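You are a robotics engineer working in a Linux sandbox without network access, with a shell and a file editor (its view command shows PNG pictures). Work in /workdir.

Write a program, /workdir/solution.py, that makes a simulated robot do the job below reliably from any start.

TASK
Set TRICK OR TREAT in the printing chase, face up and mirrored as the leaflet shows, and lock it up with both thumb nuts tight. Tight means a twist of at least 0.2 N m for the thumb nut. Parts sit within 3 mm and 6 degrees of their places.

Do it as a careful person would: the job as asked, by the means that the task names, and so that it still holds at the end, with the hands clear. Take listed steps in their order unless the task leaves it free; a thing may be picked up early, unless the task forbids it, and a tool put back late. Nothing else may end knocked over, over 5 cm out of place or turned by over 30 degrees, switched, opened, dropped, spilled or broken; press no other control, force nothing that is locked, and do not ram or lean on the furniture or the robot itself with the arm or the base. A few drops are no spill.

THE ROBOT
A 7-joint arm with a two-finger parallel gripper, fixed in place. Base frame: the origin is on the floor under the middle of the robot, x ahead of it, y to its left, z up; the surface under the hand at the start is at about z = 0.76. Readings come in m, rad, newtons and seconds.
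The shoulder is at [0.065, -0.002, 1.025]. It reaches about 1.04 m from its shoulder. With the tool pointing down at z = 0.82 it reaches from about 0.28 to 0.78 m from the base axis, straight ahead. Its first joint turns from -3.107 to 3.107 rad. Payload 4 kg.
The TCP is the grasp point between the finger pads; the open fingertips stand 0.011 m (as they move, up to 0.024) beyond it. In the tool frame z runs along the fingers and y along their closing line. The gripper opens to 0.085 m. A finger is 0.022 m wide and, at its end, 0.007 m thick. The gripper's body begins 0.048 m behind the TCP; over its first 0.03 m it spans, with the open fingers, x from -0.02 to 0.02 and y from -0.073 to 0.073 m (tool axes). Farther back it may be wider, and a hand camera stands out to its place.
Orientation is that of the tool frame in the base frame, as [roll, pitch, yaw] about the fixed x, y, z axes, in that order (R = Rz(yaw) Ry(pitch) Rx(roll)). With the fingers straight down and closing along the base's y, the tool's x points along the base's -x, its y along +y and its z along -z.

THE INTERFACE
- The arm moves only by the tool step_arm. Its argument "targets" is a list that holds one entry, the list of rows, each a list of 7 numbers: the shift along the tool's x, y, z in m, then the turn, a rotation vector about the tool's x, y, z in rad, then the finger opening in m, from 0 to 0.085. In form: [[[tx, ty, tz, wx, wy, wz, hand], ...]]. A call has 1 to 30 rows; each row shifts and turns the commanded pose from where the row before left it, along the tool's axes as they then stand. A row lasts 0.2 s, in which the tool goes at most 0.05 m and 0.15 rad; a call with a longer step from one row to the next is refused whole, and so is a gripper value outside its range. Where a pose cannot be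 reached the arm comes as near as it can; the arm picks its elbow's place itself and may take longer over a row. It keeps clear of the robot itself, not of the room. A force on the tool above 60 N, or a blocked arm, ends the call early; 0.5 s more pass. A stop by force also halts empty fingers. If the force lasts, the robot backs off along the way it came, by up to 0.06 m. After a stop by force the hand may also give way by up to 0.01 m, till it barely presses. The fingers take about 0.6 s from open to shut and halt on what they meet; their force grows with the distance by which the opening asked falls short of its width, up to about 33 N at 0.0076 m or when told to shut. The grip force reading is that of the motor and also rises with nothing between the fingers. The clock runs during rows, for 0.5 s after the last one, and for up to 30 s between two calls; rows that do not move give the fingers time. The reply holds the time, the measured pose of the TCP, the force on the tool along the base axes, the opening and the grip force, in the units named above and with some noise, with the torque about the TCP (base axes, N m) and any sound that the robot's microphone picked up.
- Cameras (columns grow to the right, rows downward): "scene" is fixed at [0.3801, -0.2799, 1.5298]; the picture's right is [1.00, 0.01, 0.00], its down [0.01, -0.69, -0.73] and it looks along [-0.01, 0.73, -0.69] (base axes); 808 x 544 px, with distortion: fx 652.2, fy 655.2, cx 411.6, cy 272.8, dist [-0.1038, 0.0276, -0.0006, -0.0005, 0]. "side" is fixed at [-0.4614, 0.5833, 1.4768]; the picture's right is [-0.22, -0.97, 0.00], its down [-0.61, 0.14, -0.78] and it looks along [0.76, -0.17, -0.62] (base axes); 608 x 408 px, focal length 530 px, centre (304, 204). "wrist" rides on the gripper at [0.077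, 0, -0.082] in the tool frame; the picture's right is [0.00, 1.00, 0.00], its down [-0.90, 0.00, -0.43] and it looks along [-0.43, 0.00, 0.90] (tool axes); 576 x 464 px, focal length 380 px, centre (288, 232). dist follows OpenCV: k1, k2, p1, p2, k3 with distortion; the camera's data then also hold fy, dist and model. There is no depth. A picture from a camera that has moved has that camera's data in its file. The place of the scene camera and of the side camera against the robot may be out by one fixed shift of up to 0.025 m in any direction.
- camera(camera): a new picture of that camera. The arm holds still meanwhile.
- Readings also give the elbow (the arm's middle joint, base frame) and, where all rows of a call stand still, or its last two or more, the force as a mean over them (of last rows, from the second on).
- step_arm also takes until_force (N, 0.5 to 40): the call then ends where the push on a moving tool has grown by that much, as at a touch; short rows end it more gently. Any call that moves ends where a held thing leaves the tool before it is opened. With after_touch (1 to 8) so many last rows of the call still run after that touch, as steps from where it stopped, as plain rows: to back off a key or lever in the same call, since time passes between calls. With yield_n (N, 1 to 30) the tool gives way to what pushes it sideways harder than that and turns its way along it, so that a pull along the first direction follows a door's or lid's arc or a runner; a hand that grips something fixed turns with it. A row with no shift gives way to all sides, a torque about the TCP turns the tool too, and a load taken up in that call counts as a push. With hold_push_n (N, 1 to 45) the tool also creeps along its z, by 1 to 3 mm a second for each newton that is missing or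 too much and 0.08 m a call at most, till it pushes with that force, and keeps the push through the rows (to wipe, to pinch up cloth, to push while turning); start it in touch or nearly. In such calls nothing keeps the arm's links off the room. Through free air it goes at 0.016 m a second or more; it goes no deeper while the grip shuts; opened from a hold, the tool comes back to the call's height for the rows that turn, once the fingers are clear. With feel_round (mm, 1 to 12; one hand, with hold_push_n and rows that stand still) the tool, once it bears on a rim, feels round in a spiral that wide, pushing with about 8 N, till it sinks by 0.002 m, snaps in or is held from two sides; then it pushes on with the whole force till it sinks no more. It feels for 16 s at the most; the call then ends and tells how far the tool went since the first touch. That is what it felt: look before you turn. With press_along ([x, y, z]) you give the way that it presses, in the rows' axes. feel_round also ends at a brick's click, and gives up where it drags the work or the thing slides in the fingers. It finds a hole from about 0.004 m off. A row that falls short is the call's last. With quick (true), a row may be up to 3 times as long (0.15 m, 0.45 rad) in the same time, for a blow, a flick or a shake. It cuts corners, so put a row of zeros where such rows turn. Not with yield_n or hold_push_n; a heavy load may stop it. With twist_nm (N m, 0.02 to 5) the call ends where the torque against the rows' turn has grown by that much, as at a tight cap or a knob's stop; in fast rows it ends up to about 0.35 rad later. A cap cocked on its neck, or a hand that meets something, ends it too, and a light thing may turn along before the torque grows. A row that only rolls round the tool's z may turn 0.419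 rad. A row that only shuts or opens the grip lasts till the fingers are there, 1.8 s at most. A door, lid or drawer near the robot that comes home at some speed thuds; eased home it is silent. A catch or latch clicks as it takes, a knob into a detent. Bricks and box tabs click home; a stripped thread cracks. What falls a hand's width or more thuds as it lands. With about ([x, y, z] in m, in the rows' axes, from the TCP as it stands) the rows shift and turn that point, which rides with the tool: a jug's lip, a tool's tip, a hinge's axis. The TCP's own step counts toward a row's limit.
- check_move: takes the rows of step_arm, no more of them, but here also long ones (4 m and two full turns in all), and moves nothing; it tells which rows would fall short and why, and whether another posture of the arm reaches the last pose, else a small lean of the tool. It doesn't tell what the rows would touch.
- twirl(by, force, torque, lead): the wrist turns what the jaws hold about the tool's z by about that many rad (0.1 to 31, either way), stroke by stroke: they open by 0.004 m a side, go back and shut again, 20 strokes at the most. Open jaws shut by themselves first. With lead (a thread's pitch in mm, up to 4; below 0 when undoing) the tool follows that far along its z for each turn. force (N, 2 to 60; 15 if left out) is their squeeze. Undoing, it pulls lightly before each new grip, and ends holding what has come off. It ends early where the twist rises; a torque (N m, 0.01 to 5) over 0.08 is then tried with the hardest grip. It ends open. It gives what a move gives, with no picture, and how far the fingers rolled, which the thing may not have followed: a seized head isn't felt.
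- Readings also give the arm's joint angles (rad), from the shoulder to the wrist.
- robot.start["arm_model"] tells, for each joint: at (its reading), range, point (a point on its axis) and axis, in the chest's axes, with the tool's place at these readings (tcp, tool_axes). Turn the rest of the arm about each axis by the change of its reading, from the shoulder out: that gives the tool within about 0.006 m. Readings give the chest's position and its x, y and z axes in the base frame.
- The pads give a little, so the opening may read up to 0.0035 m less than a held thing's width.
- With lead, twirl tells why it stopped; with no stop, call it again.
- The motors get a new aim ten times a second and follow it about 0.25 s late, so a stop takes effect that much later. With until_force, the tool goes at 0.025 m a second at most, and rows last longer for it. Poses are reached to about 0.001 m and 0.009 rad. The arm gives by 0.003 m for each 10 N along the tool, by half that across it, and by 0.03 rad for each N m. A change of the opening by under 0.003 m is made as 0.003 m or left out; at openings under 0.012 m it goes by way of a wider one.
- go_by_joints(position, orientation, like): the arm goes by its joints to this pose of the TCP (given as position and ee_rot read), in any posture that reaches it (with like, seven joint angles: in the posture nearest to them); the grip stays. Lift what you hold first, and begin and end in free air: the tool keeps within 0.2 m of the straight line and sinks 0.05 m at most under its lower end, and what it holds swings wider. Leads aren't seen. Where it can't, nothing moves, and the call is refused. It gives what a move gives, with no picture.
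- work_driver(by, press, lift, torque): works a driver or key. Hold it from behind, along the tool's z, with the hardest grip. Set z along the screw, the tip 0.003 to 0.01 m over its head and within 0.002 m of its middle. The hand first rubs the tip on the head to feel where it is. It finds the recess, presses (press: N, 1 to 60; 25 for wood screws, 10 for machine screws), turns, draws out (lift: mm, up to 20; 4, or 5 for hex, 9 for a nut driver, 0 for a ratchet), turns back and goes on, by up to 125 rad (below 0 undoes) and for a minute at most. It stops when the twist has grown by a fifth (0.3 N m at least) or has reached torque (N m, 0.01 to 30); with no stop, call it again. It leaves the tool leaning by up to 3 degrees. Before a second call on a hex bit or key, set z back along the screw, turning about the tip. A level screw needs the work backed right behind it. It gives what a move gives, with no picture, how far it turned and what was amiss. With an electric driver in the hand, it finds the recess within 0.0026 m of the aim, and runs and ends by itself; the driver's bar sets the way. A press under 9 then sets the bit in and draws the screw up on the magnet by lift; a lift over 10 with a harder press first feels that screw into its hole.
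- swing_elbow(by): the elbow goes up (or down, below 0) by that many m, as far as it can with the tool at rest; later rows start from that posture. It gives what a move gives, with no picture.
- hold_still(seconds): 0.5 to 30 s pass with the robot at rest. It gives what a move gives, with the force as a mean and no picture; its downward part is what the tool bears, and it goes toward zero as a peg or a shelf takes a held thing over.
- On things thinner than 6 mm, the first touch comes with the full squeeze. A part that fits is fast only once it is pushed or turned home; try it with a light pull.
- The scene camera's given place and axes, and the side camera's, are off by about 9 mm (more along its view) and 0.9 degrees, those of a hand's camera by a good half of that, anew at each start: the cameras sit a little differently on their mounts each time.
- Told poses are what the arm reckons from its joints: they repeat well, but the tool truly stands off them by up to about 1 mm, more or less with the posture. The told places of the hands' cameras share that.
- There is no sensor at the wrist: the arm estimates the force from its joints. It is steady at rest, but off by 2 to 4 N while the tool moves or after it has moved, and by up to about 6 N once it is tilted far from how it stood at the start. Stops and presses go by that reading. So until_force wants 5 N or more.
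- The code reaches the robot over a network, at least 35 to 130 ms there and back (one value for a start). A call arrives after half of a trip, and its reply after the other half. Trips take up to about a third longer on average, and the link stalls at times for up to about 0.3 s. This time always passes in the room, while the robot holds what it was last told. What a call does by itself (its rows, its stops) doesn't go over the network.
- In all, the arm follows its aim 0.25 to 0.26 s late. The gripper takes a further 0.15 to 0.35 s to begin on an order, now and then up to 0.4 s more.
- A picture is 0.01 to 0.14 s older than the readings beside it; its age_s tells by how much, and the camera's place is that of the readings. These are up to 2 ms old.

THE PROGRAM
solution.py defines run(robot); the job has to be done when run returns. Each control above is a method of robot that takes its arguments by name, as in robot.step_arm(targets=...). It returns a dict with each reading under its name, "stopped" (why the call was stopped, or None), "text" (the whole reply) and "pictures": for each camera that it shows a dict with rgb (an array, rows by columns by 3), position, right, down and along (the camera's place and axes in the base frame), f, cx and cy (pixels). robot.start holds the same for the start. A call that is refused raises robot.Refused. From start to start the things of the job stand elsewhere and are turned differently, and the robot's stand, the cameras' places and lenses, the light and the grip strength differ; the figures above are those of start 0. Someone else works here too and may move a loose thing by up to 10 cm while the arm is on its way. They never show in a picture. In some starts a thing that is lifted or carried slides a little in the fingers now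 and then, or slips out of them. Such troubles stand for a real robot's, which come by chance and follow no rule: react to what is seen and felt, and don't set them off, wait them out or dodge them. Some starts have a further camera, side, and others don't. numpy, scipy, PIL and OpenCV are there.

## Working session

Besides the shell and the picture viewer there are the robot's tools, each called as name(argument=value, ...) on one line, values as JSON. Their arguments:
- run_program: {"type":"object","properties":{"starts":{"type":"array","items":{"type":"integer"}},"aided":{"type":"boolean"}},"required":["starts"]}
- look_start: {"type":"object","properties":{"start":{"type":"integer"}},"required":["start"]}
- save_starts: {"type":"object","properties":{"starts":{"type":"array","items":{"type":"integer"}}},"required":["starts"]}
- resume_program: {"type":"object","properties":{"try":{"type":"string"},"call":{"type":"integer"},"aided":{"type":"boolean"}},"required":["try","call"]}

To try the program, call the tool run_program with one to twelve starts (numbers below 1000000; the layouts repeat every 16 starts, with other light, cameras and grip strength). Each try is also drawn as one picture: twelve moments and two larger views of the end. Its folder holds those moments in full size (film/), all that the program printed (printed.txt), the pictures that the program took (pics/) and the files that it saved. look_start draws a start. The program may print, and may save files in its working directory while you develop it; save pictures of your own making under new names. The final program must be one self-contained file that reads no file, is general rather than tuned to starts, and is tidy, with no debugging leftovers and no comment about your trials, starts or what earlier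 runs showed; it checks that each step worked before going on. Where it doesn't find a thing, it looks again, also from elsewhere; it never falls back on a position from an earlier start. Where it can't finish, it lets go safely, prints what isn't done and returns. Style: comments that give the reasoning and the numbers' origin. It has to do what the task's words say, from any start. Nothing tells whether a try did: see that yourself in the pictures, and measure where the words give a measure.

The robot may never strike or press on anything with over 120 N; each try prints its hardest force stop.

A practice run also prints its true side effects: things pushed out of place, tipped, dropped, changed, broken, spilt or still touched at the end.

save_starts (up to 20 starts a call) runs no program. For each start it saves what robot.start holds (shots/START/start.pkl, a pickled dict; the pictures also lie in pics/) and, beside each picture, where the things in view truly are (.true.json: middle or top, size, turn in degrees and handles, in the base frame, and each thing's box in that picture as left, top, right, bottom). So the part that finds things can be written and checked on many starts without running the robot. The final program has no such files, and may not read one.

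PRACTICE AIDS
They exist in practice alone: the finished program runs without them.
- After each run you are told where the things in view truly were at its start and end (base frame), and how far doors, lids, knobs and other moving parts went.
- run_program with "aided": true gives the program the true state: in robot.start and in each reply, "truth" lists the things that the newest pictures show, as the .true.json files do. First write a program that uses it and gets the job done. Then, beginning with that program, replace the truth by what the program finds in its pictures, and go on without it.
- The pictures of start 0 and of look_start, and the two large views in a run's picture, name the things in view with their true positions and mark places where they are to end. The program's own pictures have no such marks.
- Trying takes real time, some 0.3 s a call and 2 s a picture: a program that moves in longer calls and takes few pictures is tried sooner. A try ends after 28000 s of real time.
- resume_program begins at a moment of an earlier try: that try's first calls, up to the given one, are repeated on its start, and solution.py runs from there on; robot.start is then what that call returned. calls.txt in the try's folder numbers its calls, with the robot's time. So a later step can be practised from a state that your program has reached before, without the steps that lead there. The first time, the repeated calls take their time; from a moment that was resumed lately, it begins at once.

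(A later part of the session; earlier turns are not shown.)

```bash
cd /workdir && sed -n 1,330p src/h_job.py
```

```text
# ---------------------------------------------------------------------------------- the job

# Heights (mm) above its place at which a part is still clear of everything, is past every rim that
# it could catch on, and may be let go. A nut drops 2 mm onto its stud before the thread takes it,
# 6 mm above its seat. Heights read by touch are true to about 2 mm.
DESCENTS = {"bar": (3, 1.5, 3), "block": (12.5, 9, 3.5), "lock": (23.3, 8, 3.5), "nut": (8, 6, 9.5)}
# How far (m, rad) the chase may be from a guess. It stays flat on the board.
ON_THE_BOARD = (0.003, 0.003, 1e-5, 1e-5, 1e-5, 0.02)
# Spots round the chase from above which all of it is in view, even if it is 10 cm out.
OVERVIEW = ((0, 0), (0.05, -0.05), (-0.05, -0.04))


class Job:
    def __init__(self, robot):
        self.robot, self.arm = robot, Arm(robot)
        self.forme = forme()
        self.loose = []                               # parts that lie about
        self.done = {}                                # filled slots' parts, in the chase's frame
        self.rolled = np.zeros(len(self.forme))       # how far each slot's nut has been turned
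        self.held = None                              # the part in the fingers, in the tool's frame
        self.lost = None                              # where to look for a part that is astray
        self.upset = False                            # whether a step has just broken off
        self.unsure = False                           # whether the forme is due to be looked over
        self.misses = 0                               # tries at a grip since one last worked
        self.chase = self.board = self.finder = self.bench = self.terrain = None

    # ------------------------------------------------------------------------------ getting about

    def way_to(self, goal):
        """A path to a pose in free air, along the joints' natural way and as low as is clear."""
        arm, start = self.arm, self.arm.target
        first, last = arm.model.solve([start, goal])[0]
        first = np.clip(first, *arm.model.limits.T)
        first[6] += 2 * np.pi * round((arm.joints[6] - first[6]) / (2 * np.pi))
        skin = hand_skin(round(max(arm.width, arm.opening) / MM))
        if self.held:
            skin = np.r_[skin, self.held.crust[::10]]
        ends = self.terrain.clearance(carried(np.array([start, goal]), skin), 0.006).min(1)
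        count = int(max(norm((goal - start)[:3, 3]) / 0.025, np.abs(last - first).max() / 0.08)) + 2
        share = np.linspace(0, 1, count + 1)[:, None]
        arc = arm.model.forward(first + share * (last - first))
        # The joints would sweep the hand round on an arc, out over the clutter. Keep their turns,
        # but go straight if the arm can.
        straight = start[:3, 3] + share * (goal - start)[:3, 3]
        for rise, bulge in itertools.product((0, 0.02, 0.05, 0.1, 0.16), (0, 0.5, 1, -1)):
            path = arc.copy()
            path[:, :3, 3] = straight + bulge * (arc[:, :3, 3] - straight) \
                + rise * np.minimum(1, 5 * np.minimum(share, 1 - share)) * Z
            path[0], path[-1] = start, goal
            room = arm.model.solve(path)[1]
            if room.min() > min(room[0], 0) - 0.15 and \
                    self.terrain.clearance(carried(path, skin), 0.006).min() \
                    >= min(*ends, 0.012) - 0.001:
                return np.concatenate([line(a, b, 0.03) for a, b in zip(path, path[1:])])
        return None

    def travel(self, goal):
        path = self.way_to(goal)
        if path is None:
            raise Failed("there is no clear way for the arm")
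        self.arm.run(path)

    def look(self, eyes, target, heading=None):
        """Take a picture of a target from the first of some eyes that suits the arm."""
        arm = self.arm
        cameras = np.array([camera_poses(eye, target) for eye in eyes])
        cost = 0.4 * np.repeat(np.arange(len(eyes)), cameras.shape[1])
        cameras = cameras.reshape(-1, 4, 4)
        tools = cameras @ inverse(arm.mount)
        joints, room = arm.model.solve(tools)
        cost += 0.15 * np.abs(joints - arm.joints).max(1) - 2 * np.minimum(room, 0.25)
        if heading is not None:
            cost += 2 * (1 - np.abs(cameras[:, :3, 1] @ heading))
        if not self.held:
            arm.opening = OPEN                        # the fingers hide least when wide open
        skin = hand_skin(round(arm.opening / MM))
        for k in np.argsort(cost):
            if room[k] > 0 and self.terrain.clearance(apply(tools[k], skin), 0.012).min() > 0.015:
                path = self.way_to(tools[k])
                if path is not None:
                    arm.run(path)
                    return arm.picture()
        return None

    def look_down(self, board, x, y, height, ahead=0.0):
        """A picture from above a spot on the board, or from as near to there as the arm gets."""
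        eye = apply(board, [x, y, height])
        inward = -unit(eye * [1, 1, 0])
        return self.look([eye + k * 0.025 * inward for k in (0, 1, 2, 3, 4, -1, -2)],
                         apply(board, [x, y + ahead, 0]), board[:3, 0])

    # ------------------------------------------------------------------------------ surveying

    def find_chase(self):
        """Find the chase roughly with a fixed camera, then closely with the wrist camera."""
        arm, pictures = self.arm, self.robot.start["pictures"]
        for camera in [name for name in ("scene", "side") if name in pictures]:
            for guess in board_guesses(pictures[camera], TABLE + BOARD_TOP):
                board = shifted(guess, -BOARD_TOP * Z)
                self.terrain = Terrain.unknown(board)
                views = self.scan(board, OVERVIEW, 0.32)
                if len(views) > 1:
                    arm.mount, _ = calibrate(views, mount_from_fingers(views))
                    yaws = grid([0, 90, 180, 270], span(-12, 12, 3)).sum(1)
                    chase = Finder(board, views).chase(CHASE, guess, yaws, 0.08, views)
                    if chase is not None:
                        return chase, views
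        raise Failed("the chase wasn't found")

    def scan(self, board, spots, height):
        views = [self.look_down(board, x, y, height, (0.02 - y) / 2) for x, y in spots]
        return [view for view in views if view]

    def sweep_bench(self, board, rows):
        """Pictures in a zigzag along the board, so that each spot is seen from several sides."""
        along = span(-0.46, 0.46, 0.04) * -np.sign(apply(inverse(board), self.arm.tool[:3, 3])[0])
        return self.scan(board, zip(along, itertools.cycle(rows)), 0.26)

    def survey(self):
        chase, views = self.find_chase()
        board = chase @ inverse(CHASE_ON_BOARD)
        self.terrain = Terrain.unknown(board)
        views += self.sweep_bench(board, (-0.08, 0.01, 0.1))
        self.arm.mount, chase = calibrate(views, self.arm.mount, chase)
        self.chase, self.board = Part("chase", chase), chase @ inverse(CHASE_ON_BOARD)
        self.finder = Finder(self.board, views)
        points = self.take_stock(views)
        for part in self.loose:                       # stereo smears things by up to 9 mm
            points = points[part.gap(points) > 0.009]
        self.bench = Terrain.surveyed(self.board, points)
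        self.remap()

    def placed(self, index):
        return Part(self.forme[index].name, self.chase.place @ self.forme[index].place)

    def known(self, but=None):
        filled = [Part(part.name, self.chase.place @ part.place) for part in self.done.values()]
        return [part for part in (self.chase, *filled, *self.loose) if part is not but]

    def enter(self, index, part):
        self.done[index] = Part(part.name, inverse(self.chase.place) @ part.place)

    def remap(self, but=None):
        self.terrain = self.bench.plus(np.vstack([part.crust for part in self.known(but)]))

    def missing(self):
        names = [slot.name for slot in self.forme]
        for part in self.known()[1:]:
            names.remove(part.name)
        return names

    def take_stock(self, views, close=()):
        """Check the loose parts in pictures from above, and look there for the missing ones."""
        if not views:
            raise Failed("the camera couldn't be brought over the bench")
        for k, part in enumerate(self.loose):
            near = nearest_views(views, part.middle, 4)
            if len(near) > 2:
                seen = self.finder.measure(part.name, part.place, near, self.known(part))
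                self.loose[k] = self.finder.settle(seen, near, self.known(part))
        self.loose = [part for part in self.loose if part.merit > 0.54]
        points = stereo(views, self.board[2, 3])
        if self.missing(): keep(self, "stock", views, parts=[], known=[(p.name, p.place) for p in self.known()], missing=self.missing()) if self.bench else 0 #DBG
        self.loose += self.finder.find(self.missing(), self.finder.heaps(points, self.known()),
                                       [*views, *close], self.known())
        say("stock: missing", self.missing(), [(p.name, round(float(p.merit), 2), round(p.lean / DEG)) for p in self.loose]) #DBG
        return points

    def look_across(self, target, sides, slants):
        """Pictures from several sides, each at the first of some slants (degrees) that suits."""
        views = [self.look([target + 0.2 * (np.sin(slant) * side + np.cos(slant) * Z)
                            for slant in np.multiply(slants, DEG)], target) for side in sides]
        return [view for view in views if view]

    def look_round(self, spot):
        """Find a part again: first closely from all sides of a spot, then up to 15 cm from it."""
        spot, sought = np.r_[spot[:2], self.finder.ground(spot)], self.missing()
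        self.terrain = self.terrain.plus(
            spot + box_skin((-0.04, -0.04, 0), (0.04, 0.04, 0.04), 0.005))
        views = [self.arm.picture()]
        # Slanting by 35 degrees, views show a thing's sides too. They go round from this one.
        sides = turn(np.outer([100, 180, 260], DEG * Z)) @ unit((views[0].eye - spot) * [1, 1, 0])
        views += self.look_across(spot + 0.015 * Z, sides, (35, 25, 12, 0))
        keep(self, "close", views, parts=[], spot=spot, known=[(p.name, p.place) for p in self.known()], missing=self.missing()) #DBG
        found = self.finder.find(sought, [spot], views, self.known(), wide=0.012, least=0.68)
        say("close:", [(p.name, round(float(p.merit), 2), round(p.lean / DEG), (apply(inverse(self.chase.place), p.middle) / MM).round()) for p in found], len(views), f"#{self.arm.calls} t={self.arm.reply['time']:.0f}") #DBG
        self.loose += found
        if self.missing():
            x, y = apply(inverse(self.board), spot)[:2]
            offsets = zip(span(-0.12, 0.12, 0.04), itertools.cycle((-0.06, 0.06, 0)))
            self.take_stock(self.scan(self.board, [(x + dx, np.clip(y, -0.04, 0.05) + dy)
                                                   for dx, dy in offsets], 0.26), views)
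        self.remap()
        for k, part in enumerate(self.loose):
            if part.name in sought and part.name in GLYPHS and part.lean > 1 \
                    and norm(part.middle - spot) < 0.15:
                self.loose[k] = self.find_face(part)
        self.remap()

    def find_face(self, part):
        """See from low down which way a tipped block faces. From above, its sides look alike."""
        axes = part.place[:3, :3].T
        one, other = unit(np.delete(axes, abs(axes[:, 2]).argmax(), 0) * [1, 1, 0])
        views = self.look_across(part.middle, (one, other, -one, -other), (55, 45, 35))
        keep(self, "face", views, parts=[(part.name, part.place)], known=[(p.name, p.place) for p in self.known(part)]) #DBG
        if len(views) < 3:
            return part
        faced = self.finder.facing(part, views, self.known(part))
        say("face:", part.name, len(views), round(part.lean / DEG), "->", round(faced.lean / DEG), round(faced.merit, 2), "turned", round(norm(turn_between(part.place, faced.place)) / DEG), f"#{self.arm.calls}") #DBG
        return faced

    # ------------------------------------------------------------------------------ handling parts

    def strays(self):
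        """The loose parts that lie in or on the chase."""
        return [part for part in self.loose if self.chase.beneath(part.crust[::20])]

    def choose(self, slot):
        """A part for a slot and a plan for it, or else one that has to get out of the way first."""
        for rows in ((0.09, -0.07, 0), (-0.03, 0.06, -0.11)):
            if not any(part.name == slot.name for part in self.loose):
                self.take_stock(self.sweep_bench(self.board, rows))
        parts = self.strays() or [part for part in self.loose if part.name == slot.name]
        if not parts:
            raise Failed(f"the {slot.name} wasn't found")
        goals = alike(slot.name, self.chase.place @ slot.place) if len(self.strays()) < 2 else []
        near = [(other, []) for other in self.loose if other not in parts
                and any(other.gap(part.crust[::20]).min() < 0.03 for part in parts)]
        for candidates in ([(part, goals * (part.name == slot.name)) for part in parts], near):
            options = []
            for part, wanted in candidates:
                self.remap(part)
                options.append((part, Planner(self.arm.model, self.terrain).plan(part, wanted)))
            self.remap()
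            options = [option for option in options if option[1]]
            if options and self.misses < 2:
                return max(options, key=lambda option: (option[1].last, -option[0].lean))
        self.drag(parts)
        raise Failed(f"there is no room to take the {parts[0].name}")

    def drag(self, parts):
        """Slide one of some hemmed-in parts under the fingertips, to be looked at afresh."""
        arm = self.arm
        for part in parts:
            self.remap(part)
            way = Planner(arm.model, self.terrain).drag(part)
            self.remap()
            if way:
                break
        self.loose.remove(part)
        self.lost, self.misses = part.middle, 0
        say("DRAG", part.name, way and (way[1] @ self.chase.place[:3, :3] / MM, angle(way[0][:3, 2], -Z) / DEG)) #DBG
        if way:
            tool, shift = way
            arm.opening = 0
            self.travel(backed(tool, BACK))
            arm.move(shifted(tool, 0.008 * Z), step=0.005, until_force=10)
            arm.feel_down(shifted(tool, -0.004 * Z), 0.012)
            pressed = shifted(arm.tool, -0.0025 * Z)  # 8 N, as the arm gives 0.3 mm a newton
            arm.move(pressed, step=0.002, rest=0)
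            say("  pressed", six(tool, arm.tool, np.eye(3)), arm.force) #DBG
            arm.move(shifted(pressed, shift), step=0.003, until_force=20)
            arm.move(shifted(arm.target, 0.01 * Z))
            self.lost = self.lost + shift

    def pick(self, part, plan):
        arm = self.arm
        arm.opening = plan.opening
        self.misses += 1
        self.travel(backed(part.place @ plan.approach, BACK))
        self.loose.remove(part)
        self.lost = part.middle
        # It may have been moved since it was seen. Before a last grip, make sure of its glyph too.
        guesses = rivals(part, GLYPHS) if plan.last and part.name in GLYPHS \
            else [(part.name, part.place)]
        view = arm.picture()
        seen = self.finder.likeliest(guesses, [view], self.known(), reaches=(8, 5, 3, 2),
                                     slack=np.array([2, 2, 0.3, 4, 4, 50]) * MM)
        say(f"pick {part.name} lean {part.lean / DEG:.0f} last {plan.last} tilt {angle(arm.tool[:3, 2], -Z) / DEG:.0f} t={arm.reply['time']:.0f} #{arm.calls} seen", seen.name, round(seen.merit, 2), six(part.place, seen.place, np.eye(3))) #DBG
        keep(self, "pick", [view], parts=[(seen.name, seen.place)]) #DBG
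        place = min(alike(part.name, seen.place), key=lambda p: norm(turn_between(p, part.place)))
        if seen.merit < part.doubt or seen.name != part.name \
                or norm(turn_between(place, part.place)) > 0.3:
            raise Failed(f"the {part.name} isn't lying as it was")
        self.remap()
        tool = place @ plan.approach
        arm.move(backed(tool, 0.03), rest=0)
        if arm.move(tool, step=0.005, until_force=10):
            raise Failed(f"the fingers met something on their way to the {part.name}")
        arm.grasp(plan.width)
        self.misses = 0
        say("  width", round(arm.width / MM, 1), "of", plan.width / MM, six(tool, arm.tool), arm.force) #DBG
        # The pads centre the part between them, but not along them.
        short = apply(inverse(arm.tool), tool[:3, 3]) * [1, 0, 1]
        self.held = Part(part.name, shifted(inverse(plan.hold), short))
        skin = np.r_[hand_skin(round(plan.width / MM)), self.held.crust[::10]]
        path = min((line(tool, shifted(tool, BACK * way), 0.008)
                    for way in (unit(Z - tool[:3, 2]), -tool[:3, 2], Z)),
                   key=lambda path: np.sum(self.terrain.clearance(carried(path, skin), 0.0015) < 0)
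                   + 1e6 * (arm.model.solve(path)[1].min() < -0.1))
        if arm.follow(path[:2], until_force=12, rest=0) or arm.follow(path[2:]):
            raise Failed(f"the {part.name} couldn't be lifted")

    def in_hand(self, view):
        """Measure the held part. The pads fix all but its slide and its turn between them.

        One picture tells little of how far off it is, so it takes a clearly better fit to believe
        in a slide, and the more so the longer the slide.
        """
        name, place, axes = self.held.name, view.tool @ self.held.place, view.tool[:3, :3]
        options = dict(axes=axes, reaches=(6, 4, 3, 2, 1.5),
                       shown=max(0.05, 0.95 * in_sight(self.held.shape, place, view)[0].mean()))
        part = self.finder.measure(name, place, [view], [], **options,
                                   slack=np.array([1, 0.3, 0.1, 5, 3, 10]) * MM)
        pivot = apply(view.tool, (fingertip(self.arm.width) - 0.005) * Z)
        slides = [self.finder.measure(
            name, pose(turn(pitch * axes[:, 1]), pivot + axes @ [x, 0, z]) @ shifted(place, -pivot),
            [view], [], **options, slack=np.array([3, 0.5, 3, 10, 100, 10]) * MM)
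            for x, z, pitch in grid(span(-0.004, 0.004, 0.004), span(0, 0.01, 0.005),
                                    span(-0.3, 0.3, 0.15))
            if part.merit < 0.85]
        still = part #DBG
        part = max([part, *slides], key=lambda fitted: fitted.merit - (fitted is not part) * (
            0.08 + 12 * norm(fitted.middle - part.middle)
            + 0.25 * norm(turn_between(place, fitted.place))))
        say("  in hand", round(still.merit, 2), six(place, still.place, axes), "or", round(part.merit, 2), six(place, part.place, axes)) #DBG
        if part is not still: say("  SLID") #DBG
        self.held = Part(name, inverse(view.tool) @ part.place, part.merit)
        return part
```

```bash
cd /workdir && sed -n 330,620p src/h_job.py
```

```text
    def put_down(self, place):
        """Rest the held part on the board. The next step sees how it came to lie."""
        arm = self.arm
        self.travel(shifted(place @ inverse(self.held.place), 0.035 * Z))
        view = arm.picture()
        self.in_hand(view)
        keep(self, "hand", [view], parts=[(self.held.name, view.tool @ self.held.place)]) #DBG
        tool = place @ inverse(self.held.place)
        arm.feel_down(shifted(tool, -0.003 * Z), 0.009)
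        say("  down", six(tool, arm.tool, np.eye(3)), arm.force) #DBG
        self.let_go(0.012)

    def set_aside(self):
        self.put_down(Planner(self.arm.model, self.terrain).anywhere(self.held, self.arm.gripped))

    def part_left(self):
        """The held part has left the hand, or is about to. It is to be looked for there."""
        if self.held:
            self.held, self.lost = None, apply(self.arm.tool, self.held.middle)

    def let_go(self, wider):
        arm = self.arm
        self.part_left()
        arm.release(arm.width + wider)
        arm.move(backed(arm.target, BACK), step=0.012)

    def track_chase(self, views, others=()):
        """The chase only stands on the board, and creeps when it is pushed. Follow it.

        The type in it is fitted with it, since it hides the chase's edges and has sharper ones.
        """
        whole, last = Shape(0).add(CHASE, np.eye(4)), self.chase.place
        for part in self.done.values():
            whole.add(part.shape, part.place)
        whole.done()
        others = [(part.shape, part.place) for part in (*self.loose, *others)]
        for reach in (0.003, 0.009):
            fits = [fit(whole, shifted(last, offset), views, others, slack=ON_THE_BOARD)
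                    for offset in grid(*[span(-reach, reach, 0.003)] * 2, [0])]
            merits = [agreement(whole, place, views, self.finder.wood, others)[0]
                      - 10 * norm((place - last)[:3, 3]) for place in fits]
            say("  chase", round(max(merits), 2), six(last, fits[np.argmax(merits)])) #DBG
            if max(merits) > 0.42:
                self.chase = Part("chase", fits[np.argmax(merits)])
                return
        stand = shifted(pose(last[:3, :3], apply(last, CHASE.middle * [1, 1, 0])), -0.01 * Z)
        self.withdraw()
        found = self.finder.chase(whole, stand, span(-30, 30, 3), 0.12,
                                  self.scan(stand, OVERVIEW, 0.32))
        if found is not None:
            say("  regained", six(last, found)) #DBG
            self.chase = Part("chase", shifted(found, (last - found)[2, 3] * Z))
        raise Failed("the chase isn't where it was")

    def aim_at(self, goal):
        """The tool's pose that brings the held part to a goal in the chase's frame.

        Both are measured in one picture.
        """
        view = self.arm.picture()
        part = self.in_hand(view)
        keep(self, "hover", [view], parts=[(part.name, part.place), ("chase", self.chase.place)], done={k: p.place for k, p in self.done.items()}) #DBG
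        self.track_chase([view], [part])
        tool = self.chase.place @ goal @ inverse(self.held.place)
        hand = apply(tool, hand_skin(round(self.arm.width / MM)))
        say("  part", six(self.chase.place @ goal, part.place, self.chase.place[:3, :3]), "room", round(min(other.gap(hand).min() for other in self.known()) / MM, 1)) #DBG
        # In the fingers' shadow, a true fit's merit can be as low as 0.4.
        if part.merit < 0.3 or min(other.gap(hand).min() for other in self.known()) < -MM \
                or part.name == "nut" and angle(tool[:3, 2], -Z) > 4 * DEG:
            raise Failed(f"the {part.name} has slid too far in the fingers")
        return tool

    def lower(self, goal):
        """Lower the held part to a goal in the chase's frame. Returns the tool's pose there."""
        arm, name = self.arm, self.held.name
        clear, entered, home = np.array(DESCENTS.get(name, DESCENTS["block"])) * MM
        self.travel(shifted(self.chase.place @ goal @ inverse(self.held.place),
                            (0.04 - goal[2, 3]) * Z))
        arm.move(shifted(self.aim_at(goal), (clear + 0.005) * Z), step=0.005, until_force=10)
        tool = self.aim_at(goal)
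        bottom = shifted(tool, -0.002 * Z)
        arm.feel_down(bottom, clear + 0.004)
        # If it has caught on a rim, rub it round in small circles under a light push.
        for radius in (0.001, 0.002, 0.001):
            height = (arm.tool - tool)[2, 3]
            say(f"  down #{arm.calls}", six(tool, arm.tool, self.chase.place[:3, :3]), arm.force) #DBG
            if not entered < height < clear + 0.003:
                break
            ring = np.r_[[[0, 0]], circle(0, 0, radius, 8), [[radius, 0], [0, 0]]]
            arm.follow([shifted(tool, [x, y, height - 0.0015]) for x, y in ring])
            arm.feel_down(bottom, clear)
        if home < (arm.tool - tool)[2, 3] < entered:  # it is in, but rubs
            arm.move(bottom, step=0.002, until_force=18)
        say(f"  home", six(tool, arm.tool, self.chase.place[:3, :3]), arm.force) #DBG
        if (arm.tool - tool)[2, 3] > home:
            raise Failed(f"the {name} didn't go down into its place")
        return tool

    def check(self, index, views):
        """Tick a slot off if pictures show it rightly filled, well inside 3 mm and 6 degrees."""
        self.done.pop(index, None)
        part, axes = self.placed(index), self.chase.place[:3, :3]
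        guesses = rivals(part, GLYPHS) if part.name in GLYPHS else [(part.name, part.place)]
        seen = self.finder.likeliest(guesses, views, self.known(), reaches=(8, 5, 3, 2), axes=axes,
                                     slack=np.array([3, 3, 0.2, 2, 2, 100]) * MM)
        turned = min(norm(turn_between(place, seen.place))
                     for place in alike(part.name, part.place))
        say("  set", part.name, seen.name, round(seen.merit, 2), six(part.place, seen.place, axes)) #DBG
        keep(self, "set", views, parts=[(seen.name, seen.place)]) #DBG
        if seen.name == part.name and seen.merit > part.doubt and (
                part.name == "nut"
                or norm(seen.middle - part.middle) < 2.5 * MM and turned < 4 * DEG):
            self.enter(index, seen)
        return index in self.done

    def tighten(self, index):
        """Run a nut down its six turns of M6 thread, till it bears 0.3 N m.

        The pads slip at about 0.4 N m, so a weak grip is tried with less, but over the 0.2 asked.
        """
        arm, seat = self.arm, self.placed(index).place
        self.part_left()
        for torque in (0.3, 0.3, 0.3, 0.3, 0.3, 0.3, 0.26, 0.23):
            # One stroke comes first, to see that the nut stays on its stud when the fingers open.
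            by = np.clip(41 - self.rolled[index], 1, 14) if self.rolled[index] else 2.5
            stopped = arm.twirl(by, torque)
            self.rolled[index] += arm.reply["fingers rolled"]
            say(f"  twirl #{arm.calls}", torque, round(self.rolled[index], 2), stopped) #DBG
            if stopped and self.rolled[index] > 30:
                arm.twirl(0.5, torque + 0.05)
                say("  snug", arm.reply["fingers rolled"], arm.reply["stopped"]) #DBG
                return
            rise = max(0, 6 - self.rolled[index] / (2 * np.pi)) * MM
            nut = self.finder.measure("nut", shifted(seat, rise * Z), [arm.picture()], [],
                                      reaches=(12, 8, 5, 3, 2),
                                      slack=np.array([3, 3, 0.3, 20, 20, 1]) * MM)
            say("  on stud", round(nut.merit, 2), six(seat, nut.place)) #DBG
            if nut.merit < nut.doubt:
                self.rolled[index] = 0
                raise Failed("the nut has come off its stud")
        raise Failed("the nut didn't come tight")

    def insert(self, index, goal):
        """Set the held part in its slot."""
        arm, name = self.arm, self.held.name
        # A block comes down a little to the right of its place, and then closes up its row.
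        gap = 0.004 * (name in GLYPHS)
        tool = self.lower(shifted(inverse(self.chase.place) @ goal, gap * X))
        if gap:
            left = -self.chase.place[:3, 0]
            arm.move(shifted(tool, (gap + 0.0013) * left - 0.0005 * Z), step=0.0015)
            say("  slid", six(shifted(tool, gap * left), arm.tool, self.chase.place[:3, :3]), arm.force) #DBG
            arm.move(shifted(arm.target, -0.001 * left), rest=0)
        self.finish(index)

    def finish(self, index):
        """Tighten the part if it is a nut, let go of it, and see that it sits in its slot."""
        name = self.forme[index].name
        if name == "nut":
            self.tighten(index)
        self.let_go(0.007)
        views = [self.arm.picture()]
        self.track_chase(views, [self.placed(index)])
        if not self.check(index, views):
            raise Failed(f"the {name} doesn't sit right")
        self.lost = None
        self.unsure |= index + 1 == len(self.forme) or self.forme[index + 1].name == "lock"
        self.remap()

    def adopt(self, index):
        """Take up a slot whose part is there already, after a mishap. Tells whether it was."""
        slot = self.placed(index)
        for part in self.loose:
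            off = part.middle - slot.middle
            if part.name == slot.name == "nut" and norm(off[:2]) < 0.003 and off[2] < 0.009 \
                    and part.lean < 0.2:
                holds = grips("nut", True)[0]
                tools = shifted(slot.place, off * Z) @ holds
                tool = tools[Planner(self.arm.model, self.terrain).strain(tools).argmin()]
                self.arm.opening = 0.04
                self.travel(backed(tool, BACK))
                self.loose.remove(part)
                self.lost = part.middle
                if self.arm.feel_down(tool, 0.01):
                    raise Failed("the fingers met something on their way to the nut")
                self.finish(index)
                return True
            if part.name == slot.name != "nut" and norm(off) < 0.0023 and any(
                    norm(turn_between(part.place, place)) < 4 * DEG
                    for place in alike(slot.name, slot.place)):
                self.loose.remove(part)
                self.enter(index, part)
                return True
        return False

    # ------------------------------------------------------------------------------ the whole job

    def proof(self):
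        """Look the forme over from three sides, and strike off whatever doesn't sit right."""
        views = self.scan(self.chase.place, [(0.05, 0.03), (0.1, -0.04), (0, -0.04)], 0.21)
        self.track_chase(views)
        # From here the chase's own edges show, so the parts can be measured against it afresh.
        others = [(part.shape, part.place) for part in self.known()[1:]]
        self.chase = Part("chase", fit(CHASE, self.chase.place, views, others, slack=ON_THE_BOARD))
        wrong = [index for index in sorted(self.done) if not self.check(index, views)]
        if wrong:
            self.lost = self.chase.middle
            raise Failed(f"the {self.forme[wrong[0]].name} has left its place")

    def withdraw(self):
        """After a mishap, get the hand into free air."""
        arm = self.arm
        arm.aim = arm.told
        if not arm.gripped:
            self.part_left()
            arm.release(arm.width + 0.007)
            arm.move(backed(arm.target, 0.02), step=0.005, until_force=15)
        lowest = apply(arm.tool, fingertip(arm.width) * Z)[2] - self.board[2, 3]
        arm.move(shifted(arm.target, max(0, 0.085 - lowest) * Z), step=0.005, until_force=15)
        self.upset = False
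        self.remap()

    def step(self):
        """Do the next thing: put right what went wrong, or else move one part."""
        if self.upset:
            self.withdraw()
        elif self.held:
            self.set_aside()
        elif self.lost is not None:
            spot, self.lost = self.lost, None
            self.look_round(spot)
        elif self.unsure and not self.strays():
            self.proof()
            self.unsure = False
        else:
            index = min(set(range(len(self.forme))) - set(self.done))
            if self.adopt(index):
                say("adopted", index) #DBG
                return
            part, plan = self.choose(self.forme[index])
            self.pick(part, plan)
            if plan.last:
                self.insert(index, plan.place)
            else:
                self.put_down(plan.place)
            dump(self) #DBG

    def work(self):
        """Fill the slots in order. A smooth job takes about 30 steps, and a mishap a few more."""
        mishaps = []
        for _ in range(250):
            if len(self.done) == len(self.forme) and not self.unsure:
                return
            try:
                self.step()
            except Failed as failure:
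                say("FAILED", failure, f"#{self.arm.calls} t={self.arm.reply['time']:.0f}") #DBG
                self.upset = self.unsure = True
                mishaps.append((len(self.done), str(failure)))
                if mishaps.count(mishaps[-1]) > 6:    # the same trouble each time: it won't pass
                    raise
                print(f"Trying again: {failure}.")
        raise Failed("the parts were moved about to no end")

    def retire(self):
        """Leave the hand empty and well above the work."""
        with contextlib.suppress(Failed):
            if self.upset:
                self.withdraw()
            if self.held:
                self.set_aside()
        if self.held:                                 # no way to the board: set it down here
            self.arm.feel_down(shifted(self.arm.target, -0.2 * Z), 0)
            self.let_go(0.012)
        self.arm.move(shifted(self.arm.target, 0.05 * Z), step=0.005, until_force=15)


def run(robot):
    job = Job(robot)
    try:
        job.survey()
        dump(job) #DBG
        job.work()
        print("The forme is set and locked up.")
    except Failed as failure:
        left = [slot.name for index, slot in enumerate(job.forme) if index not in job.done]
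        print(f"Not finished: {failure}. Still to do: {', '.join(left)}.")
    with contextlib.suppress(Failed):
        job.retire()
```

```bash
cd /workdir && cat src/d_vision.py
```

```text
# ---------------------------------------------------------------------------------- seeing

def sample(image, pixels, interpolation=cv2.INTER_LINEAR):
    flat = np.clip(pixels, -1e4, 1e4).astype(np.float32).reshape(len(pixels), -1, 2)
    return cv2.remap(image, flat, None, interpolation).reshape(pixels.shape[:-1] + image.shape[2:])


def tone_of(rgb):
    """Square roots even out the grain between light and dark."""
    return cv2.GaussianBlur(16 * np.sqrt(rgb.astype(np.float32) + 4), (0, 0), 0.6)


class View:
    """A wrist picture and where it was taken from."""

    def __init__(self, picture, told_mount, mount, opening):
        axes = np.array([picture["right"], picture["down"], picture["along"]]).T
        self.tool = pose(Rotation.from_matrix(axes).as_matrix(), picture["position"]) \
            @ inverse(told_mount)
        self.rgb, self.opening = picture["rgb"], opening
        self.focus, self.centre = picture["f"], np.array([picture["cx"], picture["cy"]])
        self.tone = tone_of(self.rgb)
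        self.mount_at(mount)

    def mount_at(self, mount):
        self.camera = self.tool @ mount
        self.eye = self.camera[:3, 3]
        self.free = np.zeros(self.rgb.shape[:2], np.uint8)     # 1 where no finger is in the way
        self.free[4:-4, 4:-4] = 1
        for box in hand_boxes(self.opening)[:6] + np.array([[-0.7 * MM], [0.7 * MM]]):
            corners = self.project(apply(self.tool, grid(*box.T))).astype(np.int32)
            cv2.fillConvexPoly(self.free, cv2.convexHull(corners), 0)

    def project(self, points):
        local = (points - self.eye) @ self.camera[:3, :3]
        return local[..., :2] / np.maximum(local[..., 2:], 0.01) * self.focus + self.centre

    def rays(self, pixels):
        """Directions through pixels, one unit long along the camera's axis."""
        flat = (pixels - self.centre) / self.focus
        return flat @ self.camera[:3, :2].T + self.camera[:3, 2]

    def sees(self, points):
        return sample(self.free, self.project(points), cv2.INTER_NEAREST) > 0

    def across(self, points, along):
        """Pixels of points on edges, and the edges' normals in the picture (to their right)."""
        pixels = self.project(points)
        way = unit(self.project(points + along * 1e-4) - pixels)
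        return pixels, way[..., ::-1] * [-1, 1]

    def misses(self, place, edges, reach):
        """Look across each edge, so many pixels either way, for its match in the picture.

        Returns the points, by how many pixels each misses, the pixels that it gains for each
        metre that it moves, and the match's weight.
        """
        points = apply(place, edges[:, :3])
        pixels, normal = self.across(points, edges[:, 3:6] @ place[:3, :3].T)
        steps = np.arange(-reach - 1, reach + 1.01, 0.5)
        strip = steps[:, None, None] * normal[:, None, None] \
            + np.array([[-1.2], [0], [1.2]]) * (normal[:, ::-1] * [1, -1])[:, None, None]
        profile = sample(self.tone, pixels[:, None, None] + strip, cv2.INTER_CUBIC).mean(2)
        change = profile[:, 2:] - profile[:, :-2]
        slope = norm(change)
        # From ink to wood the picture always gets warmer, even where the ink shines.
        slope[(edges[:, 12:] == Shape.INKED) & (change @ [1, 0, -0.7] < 0)] = 0
        before, middle, after, steps = slope[:, :-2], slope[:, 1:-1], slope[:, 2:], steps[2:-2]
        merit = ((middle >= after) & (middle > before)) * np.minimum(middle, 20) \
            * np.exp(-(steps / reach) ** 2)
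        best = np.arange(len(edges)), merit.argmax(1)
        before, middle, after = before[best], middle[best], after[best]
        miss = steps[best[1]] + 0.25 * (before - after) / (before - 2 * middle + after - 1e-6)
        weight = (merit[best] > 0) * np.clip((middle - 2.5) / 8, 0, 1)
        local = (points - self.eye) @ self.camera[:3, :3]
        gain = np.c_[normal, -np.sum(normal * local[:, :2], 1) / local[:, 2]] / local[:, 2:]
        return (points, np.clip(miss, -reach, reach), self.focus * gain @ self.camera[:3, :3].T,
                weight)


def levers(points, gain, origin):
    """How matches respond to a shift, and to a turn about an origin."""
    return np.c_[gain, np.cross(points - origin, gain)]


def robust_step(jacobian, miss, weight, reach, stiffness, pull):
    """Least squares with a prior, in which matches that disagree with the rest fade out."""
    step = np.zeros(jacobian.shape[1])
    for _ in range(4):
        w = weight / (1 + ((miss - jacobian @ step) / (reach / 3.5)) ** 2)
        step = np.linalg.solve(jacobian.T @ (jacobian * w[:, None]) + stiffness,
                               jacobian.T @ (w * miss) + stiffness @ pull)
    return step


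def in_sight(shape, place, view, others=()):
    """Which edges a view shows of a thing, and how squarely it sees each patch (0 if hidden)."""
    edges, facing = (a[0] for a in shape.shows(apply(inverse(place), view.eye[None])))
    points = apply(place, np.r_[shape.edges[:, :3], shape.patches[:, :3]])
    clear = view.sees(points)
    middle = apply(place, shape.middle)
    for other, there in others:
        centre = apply(there, other.middle)
        if norm(np.cross(centre - middle, unit(view.eye - middle))) < shape.radius + other.radius:
            back = inverse(there)
            clear &= ~other.hides(apply(back, points), apply(back, view.eye))
    return edges & clear[:len(edges)], facing * clear[len(edges):]


def fit(shape, place, views, others=(), reaches=(4, 3, 2, 1.5), slack=(0.01, 0.3), axes=np.eye(3)):
    """Slide a shape's edges onto those in the pictures, and return its pose.

    slack is how far (m, rad) the first pose may be out: two numbers, or six along given axes.
    """
    frame = np.kron(np.eye(2), axes)
    stiffness = frame @ np.diag(np.repeat(slack, 6 // len(slack)) ** -2.0) @ frame.T
    centred = pose(position=shape.middle)
    first = place @ centred
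    for k, reach in enumerate(reaches):
        if k % 2 == 0:
            shown = [(v, shape.edges[in_sight(shape, place, v, others)[0]]) for v in views]
        found = [view.misses(place, edges, reach) for view, edges in shown if len(edges)]
        if not found:
            break
        points, miss, gain, weight = (np.concatenate(a) for a in zip(*found))
        now = place @ centred
        step = robust_step(levers(points, gain, now[:3, 3]), miss, weight, reach, stiffness,
                           np.r_[(first - now)[:3, 3], turn_between(now, first)])
        place = nudged(now, step) @ inverse(centred)
    return place


def mount_from_fingers(views):
    """A first place for the camera: the shift within 18 mm that best lays the fingers on theirs."""
    shifts = grid(*[span(-0.018, 0.018, 0.0012)] * 3)
    total = np.zeros(len(shifts))
    for view in views:
        view.mount_at(MOUNT)
        edges = finger_shape(view.opening)
        points = apply(view.tool, edges[:, :3] - shifts[:, None])
        pixels, normal = view.across(points, edges[:, 3:6] @ view.tool[:3, :3].T)
        total += np.sum(sample(grain_of(view.tone, 1.5), pixels) * doubled(normal), (1, 2))
    return shifted(MOUNT, shifts[total.argmax()])


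def calibrate(views, mount, chase=None):
    """Refine the camera's place on the hand, from the fingers and, if given, the chase too.

    The fingers tie the camera to the pads. The chase, seen from many sides, fixes its turn.
    """
    stiffness = np.diag(np.repeat([0.005, 0.01, 0.01, 0.02], 3) ** -2.0)
    for reach in (4, 3, 3, 2, 2, 1.5, 1.5):
        rows = []
        for view in views:
            view.mount_at(mount)
            things = [(view.tool, finger_shape(view.opening), 0)]
            if chase is not None:
                things.append((chase, CHASE.edges[in_sight(CHASE, chase, view)[0]], 1))
            for place, edges, loose in things:
                if len(edges):
                    points, miss, gain, weight = view.misses(place, edges, reach)
                    by_camera = -levers(points, gain, view.eye) \
                        @ np.kron(np.eye(2), view.tool[:3, :3])
                    rows.append((np.c_[by_camera, loose * levers(points, gain, place[:3, 3])],
                                 miss, weight))
        step = robust_step(*(np.concatenate(a) for a in zip(*rows)), reach, stiffness, np.zeros(12))
        mount = nudged(mount, step[:6])
        if chase is not None:
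            chase = nudged(chase, step[6:])
    for view in views:
        view.mount_at(mount)
    return mount, chase


def doubled(direction):
    """A direction at twice its angle, so that opposite ways become the same."""
    u, v = direction[..., 0], direction[..., 1]
    return np.stack([u * u - v * v, 2 * u * v], -1)


def grain_of(tone, blur):
    """The edges' normals at twice their angle: one unit long on a clear edge, nought on a flat."""
    u, v = (cv2.Sobel(tone, cv2.CV_32F, *way, scale=1 / 8) for way in ((1, 0), (0, 1)))
    tensor = cv2.GaussianBlur(np.dstack([(u * u).sum(2), (v * v).sum(2), (u * v).sum(2)]),
                              (0, 0), blur)
    uu, vv, uv = np.moveaxis(tensor, 2, 0)
    return np.dstack([uu - vv, 2 * uv]) / (uu + vv + 30)[..., None]


def colours_of(rgb, wood):
    """How much (-1 to 1) each pixel looks like wood, ink, red paint, brass and steel.

    Colours are taken as log ratios to the board's, which removes the light's strength and cast.
    The borders lie between the clusters that these materials make in wrist pictures.
    """
    light, green, blue = np.moveaxis(np.log((rgb + 6.0) / (wood + 6)), -1, 0)
    red, yellow = light - green, green - blue
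    warm = (light + 2.2 * yellow + 0.78) / 0.4
    lit = (light + 1.6) / 0.3
    brass = np.minimum.reduce([(yellow + np.maximum(light, 0) - 0.3) / 0.15,
                               (0.4 - red) / 0.1, lit])
    glare = np.minimum((blue - 0.4) / 0.1, 0.6)
    return np.clip(np.stack([
        np.minimum.reduce([warm, (0.35 - red) / 0.1, (0.65 - yellow) / 0.15, lit]),
        -warm,
        np.minimum((red - 0.4 * np.maximum(yellow, 0) - 0.25) / 0.1, lit),
        np.maximum(brass, glare),
        np.minimum(np.maximum((-0.1 - yellow) / 0.1, -0.3), lit)], -1), -1, 1).astype(np.float32)


def features(view, middle, half, scale, wood, blur):
    """Colours and grain of a square cut from a view; all nought where the view is blocked."""
    size = (2 * half + 1,) * 2
    warp = np.c_[np.eye(2) * scale, half - scale * middle]
    rgb = view.rgb if scale > 0.8 else cv2.GaussianBlur(view.rgb, (0, 0), 0.4 / scale)
    rgb = cv2.warpAffine(rgb, warp, size, borderMode=cv2.BORDER_REPLICATE)
    free = cv2.warpAffine(view.free, warp, size, flags=cv2.INTER_NEAREST)
    return np.dstack([colours_of(rgb, wood), grain_of(tone_of(rgb), blur)]) * free[..., None]


def standing(shape, rotations):
    """Poses with these rotations in which a shape rests on z = 0, its middle over the origin."""
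    poses = np.tile(np.eye(4), (len(rotations), 1, 1))
    poses[:, :3, :3] = rotations
    poses[:, :2, 3] = -(rotations @ shape.middle)[:, :2]
    poses[:, 2, 3] = -(rotations[:, 2] @ shape.corners.T).min(1)
    return poses


def search(shape, rotations, spots, views, wood, keep=3):
    """Try a shape in every rotation, resting on every spot. Returns the best (score, pose)s."""
    poses = standing(shape, rotations)
    centre = spots.mean(0)
    poses[:, :3, 3] += centre
    lift = shape.middle[2] * Z
    scores = np.zeros((len(poses), len(spots)), np.float32)
    for view in views:
        middle = view.project(centre + lift)
        scale = min(1, 30 * norm(view.eye - centre) / (shape.radius * view.focus))
        edges, facing = shape.shows(
            np.einsum("ni,nij->nj", view.eye - poses[:, :3, 3], poses[:, :3, :3]))
        pixels, normal = view.across(carried(poses, shape.edges[:, :3]),
                                     shape.edges[:, 3:6] @ rotations.transpose(0, 2, 1))
        grain = doubled(normal) / np.maximum(edges.sum(1), 1)[:, None, None]
        facing /= facing.sum(1, keepdims=True) + 1e-6
        e, p = np.nonzero(edges), np.nonzero(facing)
        pixels = np.r_[pixels[e], pixels[e], view.project(carried(poses, shape.patches[:, :3]))[p]]
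        channel = np.r_[np.repeat([5, 6], len(e[0])), shape.patches[p[1], 6].astype(int)]
        pixels = np.rint((pixels - middle) * scale).astype(int)
        shifts = np.rint((view.project(spots + lift) - middle) * scale).astype(int)
        half = int(np.abs(pixels).max() + np.abs(shifts).max())
        if half > 400:
            continue
        cut = features(view, middle, half, scale, wood, 1.2)
        stride = np.array([1, 2 * half + 1]) * cut.shape[2]
        index = (pixels + half) @ stride + channel
        used = np.bincount(index, minlength=cut.size) > 0
        template = sparse.csr_matrix(
            (np.r_[grain[e].T.ravel(), 0.6 * facing[p]].astype(np.float32),
             (np.r_[e[0], e[0], p[0]], (np.cumsum(used) - 1)[index])), (len(poses), used.sum()))
        for k in range(0, len(spots), 500):           # in batches, to spare memory
            scores[:, k:k + 500] += template @ cut.ravel()[
                np.flatnonzero(used)[:, None] + shifts[k:k + 500] @ stride]
    best, found = scores.argmax(1), []
    for k in np.argsort(-scores.max(1)):
        if all(norm(turn_between(poses[k], other)) > 0.5 for _, other in found):
            found.append((scores[k, best[k]] / len(views),
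                          shifted(poses[k], spots[best[k]] - centre)))
            if len(found) == keep:
                break
    return found


def agreement(shape, place, views, wood, others=()):
    """How well (up to 1) pictures bear out a pose: by edges, by colours, and how much was seen."""
    total, count = np.zeros(2), np.zeros(2)
    for view in views:
        edges, facing = in_sight(shape, place, view, others)
        if edges.sum() < 5 or facing.sum() < 1:
            continue
        edges = shape.edges[edges]
        # The shapes are true to about 0.5 mm, which from close by is more than a pixel.
        fair = max(0.9, 0.5 * MM * view.focus / norm(view.eye - place[:3, 3]))
        _, miss, _, weight = view.misses(place, edges, 3 if fair > 1.2 else 2)
        pixels = view.project(apply(place, shape.patches[facing > 0, :3]))
        colours = colours_of(sample(view.rgb, pixels[None]), wood)[0]
        colours = colours[np.arange(len(pixels)), shape.patches[facing > 0, 6].astype(int)]
        total += weight @ np.exp(-(miss / fair) ** 2), colours @ facing[facing > 0]
        count += len(edges), facing.sum()
    return (*(total / np.maximum(count, 1)), count[0] / len(shape.edges))


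def sweep(view, neighbours, floor, ceiling):
    """Surface points of one view: for each textured patch, the height at which others match it."""
    # A straight edge matches all along itself, so it takes two views that lie in different ways.
    ways = [unit((v.eye - view.eye) * [1, 1, 0]) for v in neighbours]
    pairs = [(a, b) for a, b in itertools.combinations(range(len(ways)), 2)
             if abs(ways[a] @ ways[b]) < 0.9]
    if not pairs:
        return np.zeros((0, 3))

    def halved(v):
        grey = cv2.resize(v.tone[..., 1:].mean(2), None, fx=0.5, fy=0.5,
                          interpolation=cv2.INTER_AREA)
        return grey - 128, cv2.erode(v.free, np.ones((9, 9)))[::2, ::2].copy()

    def mean(image):
        return cv2.blur(image, (5, 5))

    grey, free = halved(view)
    average = mean(grey)
    variance = mean(grey * grey) - average ** 2
    chosen = (variance > 20) & (free > 0)
    others = [(v, *halved(v)) for v in neighbours]
    size = grey.shape[::-1]
    frame = grid([0, size[0]], [0, size[1]]).astype(np.float32) * 0.5 + np.float32(size) / 4
    rays = view.rays(2 * frame + 0.5)
    # Levels evenly spaced in 1 / depth move the picture by the same 0.7 pixels each.
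    levels = view.eye[2] - 1 / span(1 / (view.eye[2] - floor), 1 / (view.eye[2] - ceiling), 0.035)
    merit = np.zeros((len(levels), chosen.sum()), np.float32)
    for k, level in enumerate(levels):
        corners = view.eye + rays * (level - view.eye[2]) / rays[:, 2:]
        matches = []
        for other, image, unblocked in others:
            warp = cv2.getPerspectiveTransform(
                (other.project(corners).astype(np.float32) - 0.5) / 2, frame)
            image = cv2.warpPerspective(image, warp, size)
            seen = cv2.warpPerspective(unblocked, warp, size, flags=cv2.INTER_NEAREST)[chosen]
            level_mean = mean(image)[chosen]
            spread = mean(image * image)[chosen] - level_mean ** 2
            matches.append(seen * (mean(image * grey)[chosen] - level_mean * average[chosen])
                           / np.sqrt((variance[chosen] + 1) * (np.abs(spread) + 1)))
        merit[k] = np.max([np.minimum(matches[a], matches[b]) for a, b in pairs], axis=0)
    best = merit.argmax(0)
    rival = np.where(np.abs(np.arange(len(levels))[:, None] - best) > 4, merit, -1).max(0)
    good = (merit.max(0) > 0.72) & (merit.max(0) > rival + 0.08) \
        & (best > 0) & (best < len(levels) - 1)
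    rays = view.rays(2 * np.argwhere(chosen)[good, ::-1] + 0.5)
    return view.eye + rays * (levels[best[good], None] - view.eye[2]) / rays[:, 2:]


def stereo(views, table):
    """Points on surfaces up to 90 mm above the table, each found from two views at least."""
    clouds = []
    for view in views:
        others = sorted((v for v in views if norm(v.eye - view.eye) > 0.03),
                        key=lambda v: norm((v.eye - view.eye) * [1, 1, 2]))[:5]
        clouds.append(sweep(view, others, table - 0.012, table + 0.09))
    points = np.vstack(clouds)
    source = np.repeat(np.arange(len(views)), [len(c) for c in clouds])
    kept = np.zeros(len(points), bool)
    for k in np.unique(source):
        near = cKDTree(points[source != k]).query(points[source == k], 3,
                                                  distance_upper_bound=0.003)[0]
        kept[source == k] = np.isfinite(near[:, 2])
    return points[kept]
```

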